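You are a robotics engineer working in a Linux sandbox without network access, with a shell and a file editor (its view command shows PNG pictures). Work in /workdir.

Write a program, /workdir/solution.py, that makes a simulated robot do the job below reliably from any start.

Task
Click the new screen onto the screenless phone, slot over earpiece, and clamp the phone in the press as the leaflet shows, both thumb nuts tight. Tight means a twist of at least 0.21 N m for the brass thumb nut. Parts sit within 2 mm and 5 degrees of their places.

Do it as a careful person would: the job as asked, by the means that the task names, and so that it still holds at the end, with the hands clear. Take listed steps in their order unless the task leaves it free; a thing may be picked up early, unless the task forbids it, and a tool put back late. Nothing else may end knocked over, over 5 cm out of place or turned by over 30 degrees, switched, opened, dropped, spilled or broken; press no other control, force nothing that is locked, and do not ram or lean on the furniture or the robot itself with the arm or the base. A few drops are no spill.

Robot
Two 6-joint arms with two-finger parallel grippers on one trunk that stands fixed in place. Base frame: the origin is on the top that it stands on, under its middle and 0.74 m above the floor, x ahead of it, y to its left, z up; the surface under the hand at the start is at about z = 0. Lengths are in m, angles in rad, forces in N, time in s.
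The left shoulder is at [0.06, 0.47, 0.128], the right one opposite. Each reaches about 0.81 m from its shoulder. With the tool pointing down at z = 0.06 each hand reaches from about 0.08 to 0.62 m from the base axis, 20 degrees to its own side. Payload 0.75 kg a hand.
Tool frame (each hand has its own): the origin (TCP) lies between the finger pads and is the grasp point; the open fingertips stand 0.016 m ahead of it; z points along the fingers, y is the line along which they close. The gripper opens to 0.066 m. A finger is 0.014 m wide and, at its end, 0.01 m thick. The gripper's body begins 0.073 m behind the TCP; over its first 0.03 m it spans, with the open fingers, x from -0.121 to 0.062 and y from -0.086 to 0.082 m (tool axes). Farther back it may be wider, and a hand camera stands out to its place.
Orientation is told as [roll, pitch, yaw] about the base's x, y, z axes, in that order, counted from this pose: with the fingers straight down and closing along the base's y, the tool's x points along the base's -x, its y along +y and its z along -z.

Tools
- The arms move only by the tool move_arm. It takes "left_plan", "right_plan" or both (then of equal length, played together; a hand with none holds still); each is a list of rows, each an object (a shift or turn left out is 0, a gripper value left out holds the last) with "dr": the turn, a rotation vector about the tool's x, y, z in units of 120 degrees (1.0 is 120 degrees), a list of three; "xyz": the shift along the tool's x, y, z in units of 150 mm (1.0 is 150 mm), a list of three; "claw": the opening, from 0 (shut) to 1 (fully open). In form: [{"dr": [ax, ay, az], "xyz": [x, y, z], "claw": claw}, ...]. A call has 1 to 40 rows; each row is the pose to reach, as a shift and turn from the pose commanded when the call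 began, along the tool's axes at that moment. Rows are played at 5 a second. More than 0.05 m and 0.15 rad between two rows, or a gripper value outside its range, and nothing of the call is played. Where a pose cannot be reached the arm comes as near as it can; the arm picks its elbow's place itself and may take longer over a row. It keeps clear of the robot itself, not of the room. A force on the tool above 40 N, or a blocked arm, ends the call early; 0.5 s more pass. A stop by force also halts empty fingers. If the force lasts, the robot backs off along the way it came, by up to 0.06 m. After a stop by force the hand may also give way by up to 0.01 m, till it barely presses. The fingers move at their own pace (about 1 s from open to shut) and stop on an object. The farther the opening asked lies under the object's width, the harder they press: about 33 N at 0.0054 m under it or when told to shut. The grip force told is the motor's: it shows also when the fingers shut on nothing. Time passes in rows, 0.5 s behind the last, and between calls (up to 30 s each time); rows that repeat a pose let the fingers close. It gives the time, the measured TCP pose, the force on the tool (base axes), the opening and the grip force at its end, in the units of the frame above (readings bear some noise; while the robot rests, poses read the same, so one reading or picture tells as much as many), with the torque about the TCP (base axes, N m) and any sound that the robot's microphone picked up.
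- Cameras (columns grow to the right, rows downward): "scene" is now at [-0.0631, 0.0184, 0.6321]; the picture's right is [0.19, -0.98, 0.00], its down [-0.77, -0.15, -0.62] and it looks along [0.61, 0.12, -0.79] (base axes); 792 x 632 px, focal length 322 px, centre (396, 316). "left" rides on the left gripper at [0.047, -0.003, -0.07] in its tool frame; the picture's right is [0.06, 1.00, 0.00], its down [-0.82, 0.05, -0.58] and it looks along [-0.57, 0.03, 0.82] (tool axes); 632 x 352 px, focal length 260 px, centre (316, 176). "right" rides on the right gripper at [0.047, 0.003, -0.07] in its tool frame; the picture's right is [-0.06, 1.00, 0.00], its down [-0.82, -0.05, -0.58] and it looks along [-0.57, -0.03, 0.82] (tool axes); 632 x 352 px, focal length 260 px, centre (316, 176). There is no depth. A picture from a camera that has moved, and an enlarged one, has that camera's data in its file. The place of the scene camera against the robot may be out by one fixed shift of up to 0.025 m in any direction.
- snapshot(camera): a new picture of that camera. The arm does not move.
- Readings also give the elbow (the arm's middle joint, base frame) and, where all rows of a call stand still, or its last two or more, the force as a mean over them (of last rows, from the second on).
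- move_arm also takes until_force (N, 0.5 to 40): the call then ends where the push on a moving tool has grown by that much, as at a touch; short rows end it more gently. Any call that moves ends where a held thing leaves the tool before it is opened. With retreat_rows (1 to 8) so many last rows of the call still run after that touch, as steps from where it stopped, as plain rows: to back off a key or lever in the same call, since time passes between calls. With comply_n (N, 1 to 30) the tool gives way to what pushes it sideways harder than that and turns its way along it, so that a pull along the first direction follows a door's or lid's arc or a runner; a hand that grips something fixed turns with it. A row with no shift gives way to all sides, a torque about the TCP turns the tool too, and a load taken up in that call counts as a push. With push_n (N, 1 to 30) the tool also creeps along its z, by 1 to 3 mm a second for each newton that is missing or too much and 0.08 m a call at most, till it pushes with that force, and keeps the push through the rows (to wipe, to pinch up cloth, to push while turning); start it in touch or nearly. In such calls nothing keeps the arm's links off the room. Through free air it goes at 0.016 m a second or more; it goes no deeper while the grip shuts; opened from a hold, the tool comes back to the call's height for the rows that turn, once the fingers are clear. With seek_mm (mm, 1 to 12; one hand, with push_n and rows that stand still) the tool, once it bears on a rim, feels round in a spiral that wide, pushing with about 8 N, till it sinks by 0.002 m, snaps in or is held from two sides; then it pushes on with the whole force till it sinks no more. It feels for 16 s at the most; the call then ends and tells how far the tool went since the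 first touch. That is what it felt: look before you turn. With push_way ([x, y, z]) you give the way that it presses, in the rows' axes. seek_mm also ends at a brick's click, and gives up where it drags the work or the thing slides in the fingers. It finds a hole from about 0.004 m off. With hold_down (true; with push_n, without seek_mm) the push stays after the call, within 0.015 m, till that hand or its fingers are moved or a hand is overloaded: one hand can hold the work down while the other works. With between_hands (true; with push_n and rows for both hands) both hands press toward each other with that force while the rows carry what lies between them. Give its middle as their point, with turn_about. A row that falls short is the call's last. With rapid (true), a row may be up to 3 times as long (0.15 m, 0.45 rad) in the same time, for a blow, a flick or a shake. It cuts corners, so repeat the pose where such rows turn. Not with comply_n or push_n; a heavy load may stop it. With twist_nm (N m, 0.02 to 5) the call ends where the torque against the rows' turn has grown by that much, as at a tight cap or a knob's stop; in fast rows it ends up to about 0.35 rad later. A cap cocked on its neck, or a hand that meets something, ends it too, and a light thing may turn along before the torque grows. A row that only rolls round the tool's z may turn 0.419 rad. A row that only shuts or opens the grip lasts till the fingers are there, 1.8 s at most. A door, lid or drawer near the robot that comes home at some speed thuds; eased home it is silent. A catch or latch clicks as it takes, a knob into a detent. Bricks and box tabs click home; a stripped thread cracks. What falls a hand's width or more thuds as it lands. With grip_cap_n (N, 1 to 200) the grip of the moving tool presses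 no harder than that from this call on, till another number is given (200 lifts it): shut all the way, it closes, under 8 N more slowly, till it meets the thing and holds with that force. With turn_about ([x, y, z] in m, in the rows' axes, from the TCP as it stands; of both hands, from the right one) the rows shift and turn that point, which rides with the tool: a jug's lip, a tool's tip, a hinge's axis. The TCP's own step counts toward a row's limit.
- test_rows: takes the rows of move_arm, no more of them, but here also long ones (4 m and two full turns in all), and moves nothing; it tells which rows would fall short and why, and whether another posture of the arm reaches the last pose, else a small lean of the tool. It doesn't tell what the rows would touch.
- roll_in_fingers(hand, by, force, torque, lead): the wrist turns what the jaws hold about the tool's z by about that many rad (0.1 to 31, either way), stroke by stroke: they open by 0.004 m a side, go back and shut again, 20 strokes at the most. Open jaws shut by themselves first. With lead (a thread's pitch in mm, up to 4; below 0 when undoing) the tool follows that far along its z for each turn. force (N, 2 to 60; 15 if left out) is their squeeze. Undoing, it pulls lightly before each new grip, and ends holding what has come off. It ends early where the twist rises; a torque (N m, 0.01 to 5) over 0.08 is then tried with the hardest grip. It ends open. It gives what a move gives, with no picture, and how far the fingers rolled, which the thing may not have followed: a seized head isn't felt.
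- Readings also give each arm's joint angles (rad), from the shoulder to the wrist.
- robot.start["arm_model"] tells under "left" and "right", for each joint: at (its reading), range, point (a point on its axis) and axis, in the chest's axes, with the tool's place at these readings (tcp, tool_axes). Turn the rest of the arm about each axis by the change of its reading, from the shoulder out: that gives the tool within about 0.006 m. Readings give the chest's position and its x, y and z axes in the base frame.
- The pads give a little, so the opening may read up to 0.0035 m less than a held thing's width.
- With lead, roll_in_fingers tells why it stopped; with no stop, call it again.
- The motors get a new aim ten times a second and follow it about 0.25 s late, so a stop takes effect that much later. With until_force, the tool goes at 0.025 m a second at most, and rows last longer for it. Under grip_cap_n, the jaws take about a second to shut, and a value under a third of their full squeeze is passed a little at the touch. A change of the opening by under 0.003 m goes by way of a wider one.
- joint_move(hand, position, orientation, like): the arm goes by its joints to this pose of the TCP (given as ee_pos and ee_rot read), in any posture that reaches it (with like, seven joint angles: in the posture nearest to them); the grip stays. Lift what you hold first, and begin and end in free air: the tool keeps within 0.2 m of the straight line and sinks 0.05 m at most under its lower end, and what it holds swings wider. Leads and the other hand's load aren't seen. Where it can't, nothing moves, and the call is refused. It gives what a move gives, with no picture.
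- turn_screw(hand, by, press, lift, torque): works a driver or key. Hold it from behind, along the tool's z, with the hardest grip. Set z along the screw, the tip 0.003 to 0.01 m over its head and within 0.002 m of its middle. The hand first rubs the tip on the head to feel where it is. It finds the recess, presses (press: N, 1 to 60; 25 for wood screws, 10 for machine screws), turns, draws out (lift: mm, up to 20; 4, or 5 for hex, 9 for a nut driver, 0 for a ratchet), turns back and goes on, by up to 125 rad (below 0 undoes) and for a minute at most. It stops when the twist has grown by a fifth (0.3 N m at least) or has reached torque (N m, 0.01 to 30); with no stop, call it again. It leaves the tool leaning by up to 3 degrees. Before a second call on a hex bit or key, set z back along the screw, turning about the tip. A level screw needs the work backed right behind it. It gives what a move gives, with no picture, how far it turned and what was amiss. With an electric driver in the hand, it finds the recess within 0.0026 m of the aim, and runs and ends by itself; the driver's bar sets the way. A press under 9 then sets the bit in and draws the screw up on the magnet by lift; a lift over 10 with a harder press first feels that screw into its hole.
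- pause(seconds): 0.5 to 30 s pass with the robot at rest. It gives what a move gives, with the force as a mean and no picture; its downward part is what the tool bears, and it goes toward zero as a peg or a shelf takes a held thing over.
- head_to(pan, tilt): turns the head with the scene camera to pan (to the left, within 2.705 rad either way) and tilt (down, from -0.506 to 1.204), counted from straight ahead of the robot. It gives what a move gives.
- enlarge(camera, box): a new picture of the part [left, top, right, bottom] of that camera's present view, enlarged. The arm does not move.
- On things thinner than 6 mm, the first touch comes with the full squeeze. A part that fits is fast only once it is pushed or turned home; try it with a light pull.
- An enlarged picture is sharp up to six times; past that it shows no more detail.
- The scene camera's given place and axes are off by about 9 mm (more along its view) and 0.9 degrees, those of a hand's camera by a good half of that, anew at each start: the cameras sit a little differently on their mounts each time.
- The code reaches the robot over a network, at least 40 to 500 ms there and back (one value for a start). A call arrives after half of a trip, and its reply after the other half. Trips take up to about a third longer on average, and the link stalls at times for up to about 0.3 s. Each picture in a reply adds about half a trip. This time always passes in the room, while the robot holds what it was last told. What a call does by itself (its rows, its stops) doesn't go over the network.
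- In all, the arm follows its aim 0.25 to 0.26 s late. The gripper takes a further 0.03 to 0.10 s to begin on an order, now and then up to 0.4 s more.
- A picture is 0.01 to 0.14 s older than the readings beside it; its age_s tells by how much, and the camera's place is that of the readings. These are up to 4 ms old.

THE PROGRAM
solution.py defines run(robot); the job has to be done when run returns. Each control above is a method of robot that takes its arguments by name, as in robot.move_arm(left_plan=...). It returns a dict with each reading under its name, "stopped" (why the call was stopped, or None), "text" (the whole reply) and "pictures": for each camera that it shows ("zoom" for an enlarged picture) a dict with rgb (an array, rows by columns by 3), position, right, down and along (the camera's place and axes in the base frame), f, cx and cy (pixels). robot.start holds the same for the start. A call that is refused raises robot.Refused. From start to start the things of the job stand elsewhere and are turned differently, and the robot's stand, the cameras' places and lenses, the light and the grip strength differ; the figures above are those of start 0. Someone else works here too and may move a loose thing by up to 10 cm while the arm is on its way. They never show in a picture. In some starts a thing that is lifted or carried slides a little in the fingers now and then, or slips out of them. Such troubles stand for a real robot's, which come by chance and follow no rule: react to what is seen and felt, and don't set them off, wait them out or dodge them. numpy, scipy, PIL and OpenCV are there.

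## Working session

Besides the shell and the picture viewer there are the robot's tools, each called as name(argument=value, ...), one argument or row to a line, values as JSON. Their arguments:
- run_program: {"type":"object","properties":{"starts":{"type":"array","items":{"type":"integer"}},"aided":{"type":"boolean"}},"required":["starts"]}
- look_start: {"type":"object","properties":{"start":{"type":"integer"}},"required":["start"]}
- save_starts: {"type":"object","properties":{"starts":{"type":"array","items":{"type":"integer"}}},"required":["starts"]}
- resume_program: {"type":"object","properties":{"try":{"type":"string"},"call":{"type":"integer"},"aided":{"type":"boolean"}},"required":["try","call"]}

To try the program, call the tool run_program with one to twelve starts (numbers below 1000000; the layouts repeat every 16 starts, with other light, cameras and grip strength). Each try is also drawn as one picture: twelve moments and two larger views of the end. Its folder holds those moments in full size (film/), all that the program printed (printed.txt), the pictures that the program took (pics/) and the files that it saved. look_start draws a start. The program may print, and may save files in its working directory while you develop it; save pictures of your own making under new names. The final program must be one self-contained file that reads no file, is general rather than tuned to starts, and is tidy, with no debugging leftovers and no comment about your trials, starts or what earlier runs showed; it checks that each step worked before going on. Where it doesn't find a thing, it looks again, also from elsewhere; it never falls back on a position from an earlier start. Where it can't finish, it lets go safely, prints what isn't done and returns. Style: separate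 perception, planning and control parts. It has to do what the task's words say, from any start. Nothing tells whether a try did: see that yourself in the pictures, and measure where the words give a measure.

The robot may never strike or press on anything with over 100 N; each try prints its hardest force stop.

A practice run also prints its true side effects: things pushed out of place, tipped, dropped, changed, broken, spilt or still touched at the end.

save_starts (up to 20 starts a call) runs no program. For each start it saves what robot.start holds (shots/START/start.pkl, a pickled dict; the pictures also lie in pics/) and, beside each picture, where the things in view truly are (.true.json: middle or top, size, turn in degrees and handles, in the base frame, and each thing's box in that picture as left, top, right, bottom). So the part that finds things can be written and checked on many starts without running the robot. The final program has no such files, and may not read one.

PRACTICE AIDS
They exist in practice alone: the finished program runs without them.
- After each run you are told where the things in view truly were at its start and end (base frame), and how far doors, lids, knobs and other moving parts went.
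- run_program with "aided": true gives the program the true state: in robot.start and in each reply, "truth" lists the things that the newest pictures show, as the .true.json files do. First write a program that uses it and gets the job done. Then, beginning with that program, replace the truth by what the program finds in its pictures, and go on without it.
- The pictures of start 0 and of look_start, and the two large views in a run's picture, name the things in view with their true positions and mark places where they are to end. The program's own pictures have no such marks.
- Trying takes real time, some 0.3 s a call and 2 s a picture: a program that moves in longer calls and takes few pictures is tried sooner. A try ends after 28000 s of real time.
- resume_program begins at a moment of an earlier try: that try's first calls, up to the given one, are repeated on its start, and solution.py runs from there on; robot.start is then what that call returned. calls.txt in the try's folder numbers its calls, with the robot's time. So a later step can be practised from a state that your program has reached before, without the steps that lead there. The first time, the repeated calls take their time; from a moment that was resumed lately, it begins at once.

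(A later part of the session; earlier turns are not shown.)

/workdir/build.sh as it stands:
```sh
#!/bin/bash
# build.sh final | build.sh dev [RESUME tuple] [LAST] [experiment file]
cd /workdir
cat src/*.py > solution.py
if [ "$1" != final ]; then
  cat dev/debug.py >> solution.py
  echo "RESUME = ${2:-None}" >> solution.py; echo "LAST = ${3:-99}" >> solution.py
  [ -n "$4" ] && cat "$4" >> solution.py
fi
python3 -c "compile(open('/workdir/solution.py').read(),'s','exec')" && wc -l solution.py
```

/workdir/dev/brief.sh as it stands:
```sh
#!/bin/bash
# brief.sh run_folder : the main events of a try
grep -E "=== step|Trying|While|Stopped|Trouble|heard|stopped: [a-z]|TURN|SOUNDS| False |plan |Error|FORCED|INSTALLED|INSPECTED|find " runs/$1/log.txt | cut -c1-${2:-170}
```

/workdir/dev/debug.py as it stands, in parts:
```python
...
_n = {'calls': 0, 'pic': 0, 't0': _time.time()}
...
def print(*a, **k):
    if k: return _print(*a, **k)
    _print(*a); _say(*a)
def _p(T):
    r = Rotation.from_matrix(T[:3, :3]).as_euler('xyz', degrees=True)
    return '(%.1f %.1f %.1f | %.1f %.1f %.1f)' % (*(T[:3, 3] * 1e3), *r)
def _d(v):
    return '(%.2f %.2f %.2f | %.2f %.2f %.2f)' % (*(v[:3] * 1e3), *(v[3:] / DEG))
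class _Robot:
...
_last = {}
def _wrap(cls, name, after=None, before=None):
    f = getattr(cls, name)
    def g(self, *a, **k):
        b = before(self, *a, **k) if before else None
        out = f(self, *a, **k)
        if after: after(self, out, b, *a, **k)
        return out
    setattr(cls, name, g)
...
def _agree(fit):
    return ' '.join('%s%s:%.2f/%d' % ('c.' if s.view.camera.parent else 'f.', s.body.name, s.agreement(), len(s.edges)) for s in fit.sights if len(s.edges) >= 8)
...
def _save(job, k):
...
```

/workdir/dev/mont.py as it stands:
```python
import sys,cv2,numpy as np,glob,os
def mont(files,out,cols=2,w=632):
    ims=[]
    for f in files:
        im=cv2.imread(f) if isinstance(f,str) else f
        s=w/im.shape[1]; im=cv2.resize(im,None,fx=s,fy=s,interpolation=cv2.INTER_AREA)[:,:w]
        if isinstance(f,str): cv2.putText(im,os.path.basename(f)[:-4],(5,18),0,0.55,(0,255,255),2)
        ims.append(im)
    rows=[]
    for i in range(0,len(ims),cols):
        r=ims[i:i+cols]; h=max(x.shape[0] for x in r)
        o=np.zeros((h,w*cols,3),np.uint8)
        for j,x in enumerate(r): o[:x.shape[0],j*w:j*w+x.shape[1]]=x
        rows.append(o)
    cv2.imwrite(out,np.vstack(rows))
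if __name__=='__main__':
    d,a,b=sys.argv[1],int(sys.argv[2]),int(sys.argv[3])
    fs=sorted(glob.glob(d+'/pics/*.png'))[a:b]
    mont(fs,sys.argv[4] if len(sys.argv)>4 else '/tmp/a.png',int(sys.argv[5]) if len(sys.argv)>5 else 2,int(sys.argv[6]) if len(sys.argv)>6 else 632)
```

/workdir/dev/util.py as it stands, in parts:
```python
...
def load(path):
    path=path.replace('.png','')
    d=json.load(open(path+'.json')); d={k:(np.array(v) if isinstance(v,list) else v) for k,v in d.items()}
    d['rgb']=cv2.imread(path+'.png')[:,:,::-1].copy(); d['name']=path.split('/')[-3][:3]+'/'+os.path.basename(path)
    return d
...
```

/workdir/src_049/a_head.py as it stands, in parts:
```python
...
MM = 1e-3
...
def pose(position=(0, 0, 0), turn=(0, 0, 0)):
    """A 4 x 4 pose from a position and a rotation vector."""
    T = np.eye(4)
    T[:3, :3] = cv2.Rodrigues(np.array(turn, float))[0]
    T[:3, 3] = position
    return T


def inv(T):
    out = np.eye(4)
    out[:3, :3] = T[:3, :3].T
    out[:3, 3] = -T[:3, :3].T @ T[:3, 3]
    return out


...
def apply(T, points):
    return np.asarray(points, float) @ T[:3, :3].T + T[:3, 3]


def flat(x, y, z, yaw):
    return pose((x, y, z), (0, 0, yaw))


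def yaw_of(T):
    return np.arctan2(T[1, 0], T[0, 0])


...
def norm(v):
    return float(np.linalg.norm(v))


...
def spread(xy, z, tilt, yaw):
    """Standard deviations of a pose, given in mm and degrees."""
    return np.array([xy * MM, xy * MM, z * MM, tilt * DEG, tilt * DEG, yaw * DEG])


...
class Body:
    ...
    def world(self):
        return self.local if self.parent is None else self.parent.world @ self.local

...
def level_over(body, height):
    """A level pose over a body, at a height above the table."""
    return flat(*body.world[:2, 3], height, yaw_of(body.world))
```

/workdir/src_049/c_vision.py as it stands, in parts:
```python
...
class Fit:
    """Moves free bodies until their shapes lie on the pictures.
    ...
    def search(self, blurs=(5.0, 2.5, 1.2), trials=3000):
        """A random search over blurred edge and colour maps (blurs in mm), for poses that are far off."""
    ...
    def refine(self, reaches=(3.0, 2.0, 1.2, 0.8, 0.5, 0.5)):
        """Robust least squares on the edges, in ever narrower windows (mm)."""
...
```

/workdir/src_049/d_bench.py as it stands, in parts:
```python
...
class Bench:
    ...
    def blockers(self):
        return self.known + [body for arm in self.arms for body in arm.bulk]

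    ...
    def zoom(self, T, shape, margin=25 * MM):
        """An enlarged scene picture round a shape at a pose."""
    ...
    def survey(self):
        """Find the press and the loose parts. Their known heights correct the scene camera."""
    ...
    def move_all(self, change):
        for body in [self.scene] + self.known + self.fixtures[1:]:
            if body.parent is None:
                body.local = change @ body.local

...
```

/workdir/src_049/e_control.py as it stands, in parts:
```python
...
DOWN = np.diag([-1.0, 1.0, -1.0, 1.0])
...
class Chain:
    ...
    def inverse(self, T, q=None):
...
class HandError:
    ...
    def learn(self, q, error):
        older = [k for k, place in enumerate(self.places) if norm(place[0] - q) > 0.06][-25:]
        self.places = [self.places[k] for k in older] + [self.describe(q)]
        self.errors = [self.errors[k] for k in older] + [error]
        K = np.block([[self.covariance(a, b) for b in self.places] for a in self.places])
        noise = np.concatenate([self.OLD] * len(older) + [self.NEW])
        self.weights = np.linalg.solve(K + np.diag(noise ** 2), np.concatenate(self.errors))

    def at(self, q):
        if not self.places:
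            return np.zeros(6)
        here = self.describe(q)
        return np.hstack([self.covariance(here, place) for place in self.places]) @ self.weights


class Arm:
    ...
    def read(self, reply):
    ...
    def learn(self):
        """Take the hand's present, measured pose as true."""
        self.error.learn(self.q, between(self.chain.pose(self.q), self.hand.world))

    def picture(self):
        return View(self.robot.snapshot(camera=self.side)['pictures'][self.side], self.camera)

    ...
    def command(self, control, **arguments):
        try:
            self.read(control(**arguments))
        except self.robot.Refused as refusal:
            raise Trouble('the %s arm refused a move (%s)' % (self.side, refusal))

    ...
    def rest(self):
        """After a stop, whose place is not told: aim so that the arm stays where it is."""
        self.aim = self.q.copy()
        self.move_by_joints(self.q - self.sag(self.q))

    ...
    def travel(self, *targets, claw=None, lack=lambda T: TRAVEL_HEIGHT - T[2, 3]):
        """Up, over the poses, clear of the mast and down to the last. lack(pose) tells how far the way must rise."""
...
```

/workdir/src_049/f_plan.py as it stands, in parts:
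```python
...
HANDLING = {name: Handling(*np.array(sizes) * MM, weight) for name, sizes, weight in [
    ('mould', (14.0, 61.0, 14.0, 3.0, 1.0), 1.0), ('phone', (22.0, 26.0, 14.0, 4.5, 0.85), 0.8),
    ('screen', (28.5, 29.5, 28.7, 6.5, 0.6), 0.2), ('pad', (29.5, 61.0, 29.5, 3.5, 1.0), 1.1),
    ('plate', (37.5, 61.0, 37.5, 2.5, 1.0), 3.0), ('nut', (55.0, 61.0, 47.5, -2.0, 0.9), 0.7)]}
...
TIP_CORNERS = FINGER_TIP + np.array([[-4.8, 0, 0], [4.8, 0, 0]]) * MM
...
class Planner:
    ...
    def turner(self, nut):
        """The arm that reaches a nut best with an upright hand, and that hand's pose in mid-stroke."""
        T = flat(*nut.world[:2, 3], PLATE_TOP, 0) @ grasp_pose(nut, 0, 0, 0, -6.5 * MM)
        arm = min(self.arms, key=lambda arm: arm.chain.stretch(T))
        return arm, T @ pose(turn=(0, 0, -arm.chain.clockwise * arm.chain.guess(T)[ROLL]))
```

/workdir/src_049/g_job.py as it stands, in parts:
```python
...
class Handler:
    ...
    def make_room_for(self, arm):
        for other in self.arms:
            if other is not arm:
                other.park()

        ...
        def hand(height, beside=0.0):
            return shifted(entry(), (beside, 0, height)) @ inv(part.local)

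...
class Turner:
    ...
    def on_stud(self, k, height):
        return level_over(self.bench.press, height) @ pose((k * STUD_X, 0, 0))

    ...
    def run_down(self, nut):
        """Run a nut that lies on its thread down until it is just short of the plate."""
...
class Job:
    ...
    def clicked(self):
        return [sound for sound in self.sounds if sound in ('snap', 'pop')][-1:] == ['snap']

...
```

```bash
cd /workdir; cat dev/util.py | head -40; cat > dev/rebuild.py <<'EOF'

import glob as _glob, json as _json
def _loadpic(path):
    path = path[:-4] if path.endswith('.png') else path
    d = _json.load(open(path + '.json')); d['rgb'] = cv2.imread(path + '.png')[:, :, ::-1].copy()
    return d
def _picmap(run):
    calls = [l.split() for l in open('/workdir/runs/%s/calls.txt' % run)]
    calls = [int(c[0]) for c in calls if c[-1] in ('snapshot', 'enlarge')]
    pics = [p for p in sorted(_glob.glob('/workdir/runs/%s/pics/*.png' % run), key=lambda p: int(_os.path.basename(p).split('_')[0])) if not _os.path.basename(p).startswith('000')]
    return dict(zip(calls, pics))
class _Replay:
    def __init__(s, run):
        m = _picmap(run); ks = sorted(m); first = min(c for c in ks if 'scene' in m[c]); end = min(c for c in ks if c > first and 'zoom' not in m[c])
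        s.scene = _loadpic(m[first]); s.zooms = [_loadpic(m[c]) for c in ks if first < c < end]
    def snapshot(s, camera): return {'pictures': {'scene': s.scene}}
    def enlarge(s, camera, box):
        c = np.array([(box[0] + box[2]) / 2, (box[1] + box[3]) / 2]); d = (c - [s.scene['cx'], s.scene['cy']]) / s.scene['f']
        def off(z): return np.abs((d * z['f'] + [z['cx'], z['cy']]) / z['rgb'].shape[1::-1] - .5).max()
        return {'pictures': {'zoom': min(s.zooms, key=off)}}
def _robot_init(s, r):
    s._r = r; s.now = r.start; s.Refused = r.Refused
    s.start = _pickle.load(open('/workdir/shots/%d/start.pkl' % FROM[1], 'rb')) if FROM else r.start
_Robot.__init__ = _robot_init
def _st(job): return 'S' if job.clicked() else 'p'
def _wait(job, arm, n=3):
    s = ''
    for _ in range(n):
        arm.command(job.robot.pause, seconds=0.5); s += _st(job)
    return s
def _tr(job, arm):
    r = job.robot.snapshot(camera=arm.side); P = job.bench.press.world[:2, 3]
    print('P   TRUTH   ', [(t['name'][:9], t['centre'], t['yaw'], t['tilt']) for t in r.get('truth', []) if norm(np.array(t['centre'][:2]) - P) < 0.1])
def _plate(job, tag):
    b = job.bench
    far = b.zoom(b.press.world, b.press.shape, 10 * MM)
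    Fit([(far, x) for x in b.stack], {b.scene: spread(.2, .2, .03, .03), b.plate: spread(1, 1, .5, .3), b.pad: spread(1, 1, .5, .3)}, b.blockers()).refine((1.5, 1, .6, .5, .5))
    print('P   ', tag, _st(job), 'plate', _p(inv(b.press.world) @ b.plate.world), 'pad', _p(inv(b.press.world) @ b.pad.world))
def _rebuild(job, press_xy, nut_heights):
    b = job.bench; b.robot = _Replay('%s_start%d' % FROM[:2]); b.survey(); b.robot = job.robot; _n['calls'] = FROM[2]
    b.move_all(pose((*(np.array(press_xy) - b.press.world[:2, 3]), 0)))
    for a in job.arms:
        a.read(job.robot.now)
    for a in job.arms:
        if a.hand.world[2, 3] < 0.15: a.rest(); a.parked = False
        else: a.aim = a.chain.inverse(pose((0.3, a.chain.shoulder[1], 0.22)) @ DOWN); a.parked = True
    parts = [b.mould, b.phone, b.screen, b.pad, b.plate]
    flip = 0 if np.sin(yaw_of(b.press.world)) < 0 else np.pi
    for x in parts: x.local = level_over(b.press, HANDLING[x.name].seat) @ flat(0, 0, 0, flip)
    left = 1 if flip else -1
    for nut, k, z in zip(b.nuts, (left, -left), nut_heights): nut.local = job.turner.on_stud(k, z)
    b.known = [b.press] + parts + b.nuts; b.stack = list(b.known)
    job.handler.make_room_for(None); _plate(job, 'rebuilt')
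    x, y = b.press.world[:2, 3]
    for arm, beside in zip(job.arms, (0.13, -0.13)):
        job.handler.make_room_for(arm)
        arm.travel(flat(x, y + beside, 0.14, -np.sign(beside) * np.pi / 2) @ DOWN, claw=0.6)
        view = arm.picture()
        fit = Fit([(view, z) for z in b.stack], {arm.hand: spread(14, 8, 3, 3)}, b.blockers()).search((10, 5, 2.5)).refine(); arm.learn()
        print('P aligned', arm.side, _agree(fit), _d(arm.error.at(arm.q)))
EOF
cat > dev/exp30.py <<'EOF'
FROM = ('049', 407, 366)
def _after_roll(s, o, b, angle, gap=None, **k):
    job = _last['job']
    if 'twist_nm' in k or gap:
        tips = apply(inv(job.bench.press.world) @ s.hand.world, np.vstack([TIP_CORNERS + (0, j * s.gap / 2, 0) for j in (-1, 1)]))
        print('P roll %.2f' % angle, o, _st(job), 'tips z', tips[:, 2] * 1e3, 'F', s.reply[s.side + '_force'], 'gap %.1f' % (s.gap * 1e3))
    if 'twist_nm' in k: _plate(job, 'stroke')
_wrap(Arm, 'roll_to', _after_roll)
def experiment(job):
    b = job.bench; job.sounds[:] = ['snap']
    _rebuild(job, (0.32, 0.01), (48.1 * MM, 55 * MM)); _tr(job, job.arms[1]); _save(job, 20)
    job.turner.run_down(b.nuts[1]); _tr(job, job.arms[1])
    job.handler.make_room_for(None); _plate(job, 'end')
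EOF
cat dev/rebuild.py dev/exp30.py > /tmp/e.py; ./build.sh dev None 99 /tmp/e.py; cat runs/049_start407/pics/395_zoom.json
```

```text
import sys; sys.path.insert(0,'/workdir/dev')
import numpy as np, cv2, json, glob, os, pickle
from mont import mont
def load(path):
    path=path.replace('.png','')
    d=json.load(open(path+'.json')); d={k:(np.array(v) if isinstance(v,list) else v) for k,v in d.items()}
    d['rgb']=cv2.imread(path+'.png')[:,:,::-1].copy(); d['name']=path.split('/')[-3][:3]+'/'+os.path.basename(path)
    return d
def pic(run,n):
    return load(glob.glob(f'/workdir/runs/{run:03d}_*/pics/{n:03d}_*.png')[0])
def srcs(*names):
    return ''.join(open(n).read() for n in names)
def campose(p):
    T=np.eye(4); R=np.c_[p['right'],p['down'],p['along']]; U,_,V=np.linalg.svd(R); T[:3,:3]=U@V; T[:3,3]=p['position']; return T
def draw(view,sights,scale=1,crop=None):
    im=np.clip(view.rgb[:,:,::-1],0,255).astype(np.uint8).copy()
    if scale!=1: im=cv2.resize(im,None,fx=scale,fy=scale,interpolation=cv2.INTER_CUBIC)
    for s in sights:
        if s.view is not view: continue
        good=(s.trust>0)&(np.abs(s.misses())<np.maximum(0.9,0.35*s.per_mm))
        for p,g in zip(s.pixels,good):
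            q=(p+0.5)*scale-0.5
            cv2.circle(im,(int(q[0]*16),int(q[1]*16)),16,(255,255,0) if g else (255,0,255),-1,cv2.LINE_AA,4)
    return im
2626 solution.py
{"position": [-0.0688, -0.0004, 0.6241], "right": [-0.004, -1.0, 0.0], "down": [-0.8347, 0.0034, -0.5507], "along": [0.5506, -0.0022, -0.8347], "f": 1962.5, "cx": 446.6, "cy": 298.1, "age_s": 0.026}
```

resume_program(
  try="049_start407",
  call=366,
  aided=true,
)

```text
start 407: the program ran to its end; ended at 673 s after 55 calls; force stops 0; side effects: none; picture: runs/051_start407/film.png
truly, at the start (base frame, m): green phone mould middle [0.155, 0.086, 0.009], turned 81.0 degrees; screenless pink phone middle [0.251, -0.288, 0.018], turned -82.0 degrees; black press pad middle [0.265, 0.285, 0.018], turned -76.0 degrees; red pressure plate middle [0.345, 0.305, 0.019], turned -76.0 degrees; new white screen middle [0.336, -0.276, 0.015], turned -82.0 degrees; brass thumb nut middle [0.154, -0.057, 0.008], turned -56.0 degrees; brass thumb nut middle [0.425, -0.017, 0.008], turned 54.0 degrees; grey press mat middle [0.263, 0.284, 0.007], turned -76.0 degrees; screen press leaflet middle [0.61, -0.057, 0.133], turned -86.0 degrees; grey screen mat middle [0.331, -0.299, 0.007], turned -82.0 degrees
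truly, at the end (base frame, m): green phone mould middle [0.32, 0.009, 0.02], turned 90.0 degrees; screenless pink phone middle [0.25, 0.03, 0.011], turned -90.0 degrees; black press pad middle [0.32, 0.01, 0.03], turned -90.0 degrees; red pressure plate middle [0.32, 0.01, 0.039], turned -90.0 degrees; new white screen middle [0.321, 0.009, 0.023], turned -90.0 degrees; brass thumb nut middle [0.32, 0.094, 0.056], turned -46.0 degrees; brass thumb nut middle [0.32, -0.074, 0.056], turned -86.0 degrees; grey screen mat middle [0.331, -0.299, 0.007], turned -82.0 degrees; grey press mat middle [0.263, 0.284, 0.007], turned -76.0 degrees
 roll 2.17 True S tips z [52.53 52.37 52.82 52.67] F [1.8, 1.6, 1.8] gap 28.2
P    stroke S plate (-0.3 0.1 33.7 | -1.6 -0.3 -179.9) pad (-0.0 0.9 29.0 | -0.1 -0.3 -179.8)
P roll -2.17 True S tips z [52.65 52.77 53.11 53.23] F [0.1, -0.8, 0.3] gap 38.1
P roll 2.17 True S tips z [52.61 52.47 52.96 52.82] F [1.9, 1.8, -0.6] gap 28.2
P    stroke S plate (-0.3 0.1 33.5 | -1.8 -0.2 -179.9) pad (-0.0 0.9 28.9 | -0.1 -0.3 -179.8)
P roll -2.17 True S tips z [52.66 52.77 53.13 53.24] F [0.4, -0.5, -1.1] gap 38.3
P roll 2.17 True S tips z [52.53 52.37 52.82 52.66] F [1.0, 0.4, -0.1] gap 28.6
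P    stroke S plate (-0.3 0.1 33.5 | -1.8 -0.2 -179.8) pad (-0.0 1.0 28.9 | -0.2 -0.3 -179.8)
P roll -2.17 True S tips z [52.62 52.76 53.08 53.22] F [0.6, 0.4, 0.5] gap 37.8
P roll 2.17 True S tips z [52.5  52.36 52.86 52.72] F [3.5, 4.1, -0.7] gap 29.1
P    stroke S plate (-0.3 0.1 33.5 | -1.9 -0.1 -179.8) pad (-0.0 1.0 28.9 | -0.2 -0.2 -179.8)
P roll -2.17 True S tips z [52.55 52.67 53.01 53.14] F [1.8, 1.4, 0.6] gap 38.0
P roll 2.17 True S tips z [52.11 51.98 52.47 52.34] F [1.4, 2.4, -1.0] gap 29.0
P    stroke S plate (-0.3 0.1 33.5 | -1.9 -0.1 -179.8) pad (-0.0 1.1 28.9 | -0.3 -0.2 -179.9)
P roll -2.17 True S tips z [52.06 52.18 52.37 52.49] F [2.2, 3.5, 0.2] gap 37.8
P roll 2.17 True S tips z [51.95 51.81 52.25 52.11] F [2.1, 3.4, -0.1] gap 28.4
P    stroke S plate (-0.2 0.1 33.3 | -1.8 -0.0 -179.8) pad (-0.0 1.1 28.9 | -0.4 -0.2 -179.9)
P roll -2.17 True S tips z [52.12 52.23 52.5  52.61] F [0.6, -0.4, -0.6] gap 38.2
P roll 2.17 True S tips z [51.75 51.61 52.05 51.91] F [1.0, 1.5, -0.1] gap 28.3
P    stroke S plate (-0.2 0.0 33.2 | -1.8 -0.0 -179.8) pad (-0.0 1.2 28.9 | -0.4 -0.2 -179.9)
P roll -2.17 True S tips z [51.93 52.07 52.24 52.38] F [1.8, 2.4, 0.0] gap 38.4
P roll 2.17 True S tips z [51.91 51.77 52.25 52.11] F [1.0, 1.3, -0.2] gap 28.2
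P    stroke S plate (-0.2 0.0 33.2 | -1.8 0.0 -179.8) pad (-0.0 1.2 28.9 | -0.5 -0.2 -179.9)
P roll 0.00 True S tips z [52.53 52.53 52.59 52.59] F [1.4, 1.7, -1.2] gap 38.6
P   TRUTH    [('green pho', [0.32, 0.009, 0.02], 90.0, 0), ('screenles', [0.25, 0.03, 0.011], -90.0, 15), ('black pre', [0.32, 0.01, 0.03], -90.0, 0), ('red press', [0.32, 0.01, 0.039], -90.0, 0), ('new white', [0.321, 0.009, 0.023], -90.0, 0), ('brass thu', [0.32, 0.094, 0.056], -46.0, 0), ('brass thu', [0.32, -0.074, 0.056], -86.0, 0)]
P    end S plate (-0.3 0.1 33.5 | -1.9 -0.0 -179.8) pad (-0.0 1.1 28.9 | -0.6 -0.2 -179.8)
SOUNDS ['snap'] calls 421 real 555
```

```bash
cd /workdir; head -20 runs/051_start407/printed.txt | cut -c1-420; ls runs | tail -3; ls runs/051_start407/pics | head
```

```text
P    rebuilt S plate (-0.2 0.0 35.0 | 0.1 -0.3 -179.9) pad (-0.0 0.8 29.0 | -0.0 -0.3 -179.8)
P aligned left c.press:0.84/101 c.mould:0.72/48 c.phone:0.15/20 c.pad:1.00/32 c.plate:0.81/102 c.nut:0.99/80 c.nut:0.95/84 (1.96 1.93 -0.83 | 1.19 1.46 -1.65)
P aligned right c.press:0.87/105 c.mould:0.75/50 c.pad:0.81/32 c.plate:0.49/96 c.nut:0.78/86 c.nut:0.91/80 (0.88 2.01 -3.93 | -4.67 -3.01 4.72)
P   TRUTH    [('green pho', [0.32, 0.009, 0.02], 90.0, 0), ('screenles', [0.25, 0.03, 0.011], -90.0, 15), ('black pre', [0.32, 0.01, 0.03], -90.0, 0), ('red press', [0.32, 0.01, 0.039], -90.0, 0), ('new white', [0.321, 0.009, 0.023], -90.0, 0), ('brass thu', [0.32, 0.094, 0.056], -46.0, 0), ('brass thu', [0.32, -0.074, 0.063], 72.0, 0)]
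P roll -2.17 True S tips z [52.73 52.86 53.2  53.33] F [1.0, 2.1, 1.0] gap 38.1
P roll 2.17 True S tips z [52.53 52.37 52.82 52.67] F [1.8, 1.6, 1.8] gap 28.2
P    stroke S plate (-0.3 0.1 33.7 | -1.6 -0.3 -179.9) pad (-0.0 0.9 29.0 | -0.1 -0.3 -179.8)
P roll -2.17 True S tips z [52.65 52.77 53.11 53.23] F [0.1, -0.8, 0.3] gap 38.1
P roll 2.17 True S tips z [52.61 52.47 52.96 52.82] F [1.9, 1.8, -0.6] gap 28.2
P    stroke S plate (-0.3 0.1 33.5 | -1.8 -0.2 -179.9) pad (-0.0 0.9 28.9 | -0.1 -0.3 -179.8)
P roll -2.17 True S tips z [52.66 52.77 53.13 53.24] F [0.4, -0.5, -1.1] gap 38.3
P roll 2.17 True S tips z [52.53 52.37 52.82 52.66] F [1.0, 0.4, -0.1] gap 28.6
P    stroke S plate (-0.3 0.1 33.5 | -1.8 -0.2 -179.8) pad (-0.0 1.0 28.9 | -0.2 -0.3 -179.8)
P roll -2.17 True S tips z [52.62 52.76 53.08 53.22] F [0.6, 0.4, 0.5] gap 37.8
P roll 2.17 True S tips z [52.5  52.36 52.86 52.72] F [3.5, 4.1, -0.7] gap 29.1
P    stroke S plate (-0.3 0.1 33.5 | -1.9 -0.1 -179.8) pad (-0.0 1.0 28.9 | -0.2 -0.2 -179.8)
P roll -2.17 True S tips z [52.55 52.67 53.01 53.14] F [1.8, 1.4, 0.6] gap 38.0
P roll 2.17 True S tips z [52.11 51.98 52.47 52.34] F [1.4, 2.4, -1.0] gap 29.0
P    stroke S plate (-0.3 0.1 33.5 | -1.9 -0.1 -179.8) pad (-0.0 1.1 28.9 | -0.3 -0.2 -179.9)
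P roll -2.17 True S tips z [52.06 52.18 52.37 52.49] F [2.2, 3.5, 0.2] gap 37.8
049_start413
049_start415
051_start407
412_zoom.json
412_zoom.png
416_zoom.json
416_zoom.png
418_left.json
418_left.png
423_right.json
423_right.png
424_right.json
424_right.png
```

View /workdir/runs/051_start407/film.png

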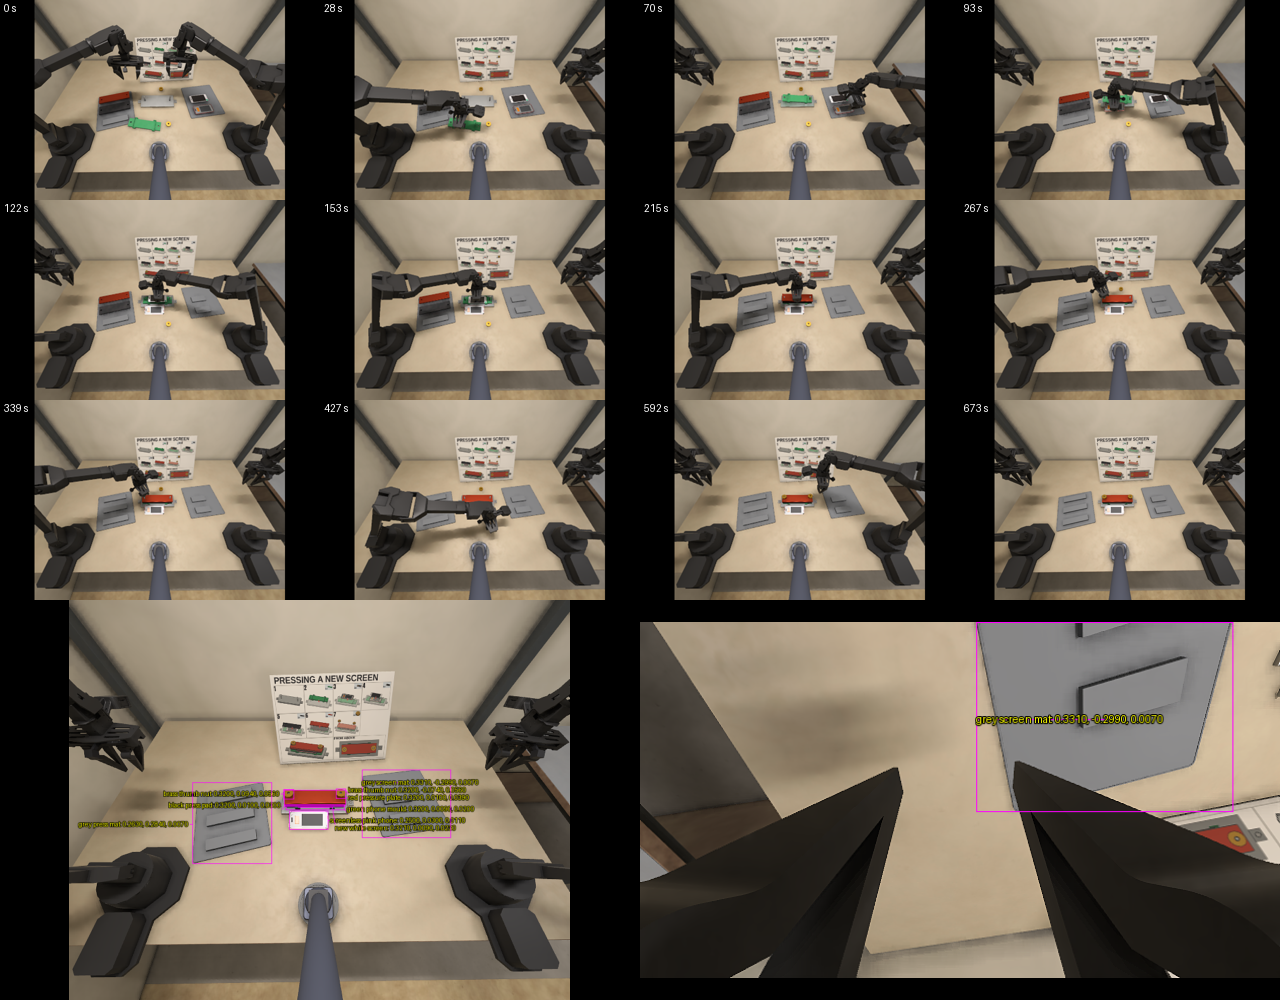

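```bash
cd /workdir; for r in runs/04[4-8]_*; do echo $r $(grep -h "saved state [789]" $r/log.txt 2>/dev/null | awk '{print $(NF-3)":"$NF}') $(grep -c "left the tool" $r/log.txt 2>/dev/null) $(grep SOUNDS $r/printed.txt | cut -c1-100); done
```

```text
runs/044_start105 7:238 8:396 9:528 4 SOUNDS ['snap'] calls 531 real 1142
runs/044_start106 7:144 8:266 9:400 0 SOUNDS ['snap', 'pop', 'snap'] calls 403 real 851
runs/044_start107 7:151 8:271 9:409 0 SOUNDS ['snap'] calls 412 real 862
runs/044_start109 7:142 8:259 9:412 0 SOUNDS ['snap', 'pop', 'snap'] calls 415 real 838
runs/044_start110 7:146 8:278 9:406 0 SOUNDS ['snap'] calls 409 real 866
runs/044_start111 7:227 8:348 9:541 0 SOUNDS ['snap', 'pop', 'snap'] calls 544 real 1120
runs/044_start118 7:162 8:269 9:447 2 SOUNDS ['snap'] calls 450 real 942
runs/044_start119 7:146 8:267 9:426 0 SOUNDS ['snap'] calls 429 real 889
runs/045_start208 7:157 8:278 9:442 2 SOUNDS ['snap', 'pop', 'snap'] calls 445 real 2308
runs/045_start209 7:157 8:269 9:396 0 SOUNDS ['snap'] calls 399 real 2077
runs/045_start210 7:173 8:291 9:421 0 SOUNDS ['snap', 'pop', 'snap'] calls 424 real 2163
runs/045_start211 7:181 8:299 9:407 0 SOUNDS ['snap'] calls 410 real 2099
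runs/045_start212 7:170 8:276 9:430 0 SOUNDS ['snap'] calls 433 real 2137
runs/045_start213 7:159 8:269 9:420 2 SOUNDS ['snap'] calls 423 real 2252
runs/045_start216 0
runs/045_start220 0
runs/045_start222 7:173 8:374 9:510 4 SOUNDS ['snap'] calls 513 real 2917
runs/045_start223 0
runs/045_start227 0
runs/045_start228 7:144 8:402 9:517 2 SOUNDS ['snap'] calls 520 real 3122
runs/046_start230 7:138 8:249 9:378 0 SOUNDS ['snap'] calls 381 real 1340
runs/046_start231 7:167 8:280 9:432 0 SOUNDS ['snap', 'pop', 'snap'] calls 435 real 1690
runs/046_start232 7:228 8:339 9:481 0 SOUNDS ['snap'] calls 484 real 1571
runs/046_start233 7:149 8:261 9:418 0 SOUNDS ['snap'] calls 421 real 1519
runs/046_start234 7:178 8:433 9:577 4 SOUNDS ['snap'] calls 580 real 2347
runs/046_start235 7:162 8:273 9:409 0 SOUNDS ['snap', 'pop', 'snap', 'pop', 'snap'] calls 412 real 1422
runs/046_start236 7:179 8:322 9:457 0 SOUNDS ['snap'] calls 460 real 1534
runs/046_start237 7:137 8:246 9:396 0 SOUNDS ['snap', 'pop', 'snap'] calls 399 real 1381
runs/046_start239 7:138 8:246 9:384 0 SOUNDS ['snap', 'pop', 'snap'] calls 387 real 1569
runs/046_start243 7:195 8:322 9:448 0 SOUNDS ['snap', 'pop', 'snap'] calls 451 real 1709
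runs/047_start304 7:151 8:325 9:464 0 SOUNDS ['snap'] calls 467 real 1308
runs/047_start305 0 SOUNDS ['snap', 'pop'] calls 224 real 826
runs/047_start306 7:162 8:279 9:393 0 SOUNDS ['snap'] calls 396 real 1128
runs/047_start307 7:149 8:273 9:409 0 SOUNDS ['snap', 'pop', 'snap', 'pop', 'snap'] calls 412 real 1067
runs/047_start308 7:139 8:249 9:369 0 SOUNDS ['snap'] calls 372 real 944
runs/047_start309 7:155 8:269 9:430 0 SOUNDS ['snap', 'pop', 'snap', 'pop', 'snap', 'pop', 'snap'] calls 433 real 1190
runs/047_start310 7:160 8:272 9:436 0 SOUNDS ['snap', 'pop', 'snap'] calls 439 real 1142
runs/047_start314 7:155 8:277 9:448 0 SOUNDS ['snap', 'pop', 'snap', 'pop', 'snap'] calls 451 real 1167
runs/047_start316 7:149 8:263 9:413 0 SOUNDS ['snap', 'pop', 'snap'] calls 416 real 1078
runs/047_start318 7:165 8:277 9:434 0 SOUNDS ['snap', 'pop', 'snap', 'pop', 'snap', 'pop', 'snap'] calls 437 real 1137
runs/048_start305 0 SOUNDS ['snap'] calls 124 real 258
```

```bash
cd /workdir; grep -h "nut in press" runs/04[4-8]_*/log.txt | awk '{print $0}' | sed 's/.*nut in press//' | awk '{print $3}' | sort -n | uniq -c | head -80 | tr '\n' ';'; echo; dev/brief.sh 040_start108 | tail -60
```

```text
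      1 47.0;      1 47.7;      2 47.9;      4 48.0;      5 48.1;      7 48.2;      5 48.3;     11 48.4;      9 48.5;      8 48.6;      5 48.7;      5 48.9;      2 49.0;      5 49.1;      1 49.2;      2 49.3;      1 49.4;      2 54.4;      1 54.8;      1 54.9;      9 55.0;      6 55.1;      6 55.2;      7 55.3;     11 55.4;      8 55.5;     10 55.6;      3 55.7;      1 55.9;      1 56.1;      3 56.2;      1 56.3;
[  7   35s] find pad True (330.3 282.7 14.2 | -0.5 -0.6 73.6) f.pad:0.99/152
[  8   53s] find screen True (311.5 -221.8 15.5 | 0.7 -0.1 -61.6) f.screen:1.00/156
[  9   64s] find phone True (238.0 -264.0 11.5 | 0.8 -0.1 -61.6) f.phone:1.00/222
[ 10   71s] find nut True (430.8 -262.4 3.9 | 0.2 -0.4 -0.0) f.nut:0.97/81
[ 11   76s] find nut True (326.4 -322.5 3.2 | 0.6 -0.4 -0.0) f.nut:0.93/81
[ 13   89s] === step 1 put the mould on the studs
[ 13   89s] plan mould ('0.69', 'left', 'grasp', '(4.0 0.0 14.3 | 0.0 0.0 0.0)', 'goal', '(270.8 10.4 14.0 | 0.0 0.0 -89.6)')
[ 37  151s] === step 2 lay the phone in the mould
[ 37  151s] plan phone ('0.51', 'right', 'grasp', '(-4.0 0.0 11.3 | 0.0 0.0 180.0)', 'goal', '(270.2 10.6 22.0 | 0.0 0.0 -89.7)')
[ 60  214s] === step 3 lay the screen on the phone
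[ 60  214s] plan screen ('0.52', 'right', 'grasp', '(-4.0 0.0 9.3 | 0.0 0.0 180.0)', 'goal', '(270.3 10.3 28.5 | 0.0 0.0 -89.7)')
[ 81  261s] === step 4 click the screen on
[ 86  272s]     move_arm stopped: None ['heard: snap']
[ 89  278s] === step 5 lay the pad on
[ 89  278s] plan pad ('0.48', 'left', 'grasp', '(4.0 0.0 12.3 | 0.0 0.0 0.0)', 'goal', '(270.8 10.4 29.5 | 0.0 0.0 -89.6)')
[113  338s] === step 6 lay the plate on
[113  338s] plan plate ('0.50', 'left', 'grasp', '(4.0 0.0 13.3 | 0.0 0.0 0.0)', 'goal', '(270.8 10.4 37.5 | 0.0 0.0 -89.6)')
[135  395s] === step 7 run the nuts down
[135  395s] plan nut ('1.65', 'right', 'grasp', '(-5.4 0.0 19.9 | 0.0 -20.0 0.0)', 'goal', '(270.2 94.4 55.0 | 0.0 0.0 75.4)')
[135  396s] plan nut ('0.02', 'right', 'grasp', '(0.0 0.0 17.8 | 0.0 0.0 0.0)', 'goal', '(271.4 -73.6 55.0 | 0.0 0.0 60.4)')
[135  396s] plan nut ('0.36', 'right', 'grasp', '(0.0 0.0 17.8 | 0.0 0.0 0.0)', 'goal', '(271.4 -73.6 55.0 | 0.0 0.0 60.4)')
[135  396s] plan nut ('1.66', 'right', 'grasp', '(-5.4 0.0 19.9 | 0.0 -20.0 0.0)', 'goal', '(270.2 94.4 55.0 | 0.0 0.0 75.4)')
[135  396s] plan nut ('1.65', 'right', 'grasp', '(-5.4 0.0 19.9 | 0.0 -20.0 0.0)', 'goal', '(270.2 94.4 55.0 | 0.0 0.0 75.4)')
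[208  612s]     move_arm stopped: None ['heard: pop']
[211  618s] plan nut ('0.02', 'right', 'grasp', '(0.0 0.0 17.8 | 0.0 0.0 0.0)', 'goal', '(271.4 -73.6 55.0 | 0.0 0.0 60.4)')
[277  794s] === step 8 tighten the nuts
[282  803s] TURN 1 (0.4, False) 0.03 z 47.83
[293  826s] TURN 0 (0.8, False) 0.07 z 47.83
[303  850s] TURN 1 (0.8, False) 0.01 z 47.83
[316  881s] TURN 0 (0.8, False) 0.38 z 47.83
[326  907s] TURN 1 (0.8, False) 0.10 z 47.83
[337  937s] TURN 0 (0.8, False) 0.38 z 47.83
[347  964s] TURN 1 (0.8, False) 0.51 z 47.83
[358  992s] TURN 0 (0.8, False) 0.36 z 47.83
[358  992s] Trying again: the screen has come loose.
[365 1009s]     move_arm stopped: None ['heard: snap']
[366 1012s]     move_arm stopped: None ['heard: pop']
[397 1086s] TURN 0 (0.4, False) 0.05 z 48.31
[408 1111s] TURN 1 (0.8, False) 0.00 z 48.30
[418 1136s] TURN 0 (0.8, False) 0.05 z 48.31
[428 1158s] TURN 1 (0.8, False) 0.06 z 48.30
[438 1179s] TURN 0 (0.8, False) 0.16 z 48.31
[448 1200s] TURN 1 (0.8, False) 0.05 z 48.30
[459 1221s] TURN 0 (0.8, False) 0.37 z 48.31
[471 1248s] TURN 1 (0.8, False) 0.48 z 48.30
[481 1270s] TURN 0 (0.8, False) 0.52 z 48.31
[481 1270s] Trying again: the screen has come loose.
[521 1381s] TURN 0 (0.4, False) 0.07 z 48.78
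[531 1404s] TURN 1 (0.8, False) 0.04 z 48.78
[541 1431s] TURN 0 (0.8, False) 0.08 z 48.78
[551 1460s] TURN 1 (0.8, False) 0.04 z 48.78
[561 1485s] TURN 0 (0.8, False) 0.12 z 48.78
[571 1510s] TURN 1 (0.8, False) 0.09 z 48.78
[581 1534s] TURN 0 (0.8, False) 0.41 z 48.78
[592 1555s] TURN 1 (0.8, False) 0.51 z 48.78
[602 1579s] TURN 0 (0.8, False) 0.51 z 48.78
    _say('=== step', k, name); step(); _save(job, k + 1)
    raise Trouble(complaint)
<run_path>.Trouble: the screen has come loose
[605 1585s] SOUNDS ['snap', 'pop', 'snap', 'pop'] calls 605 real 1585
```

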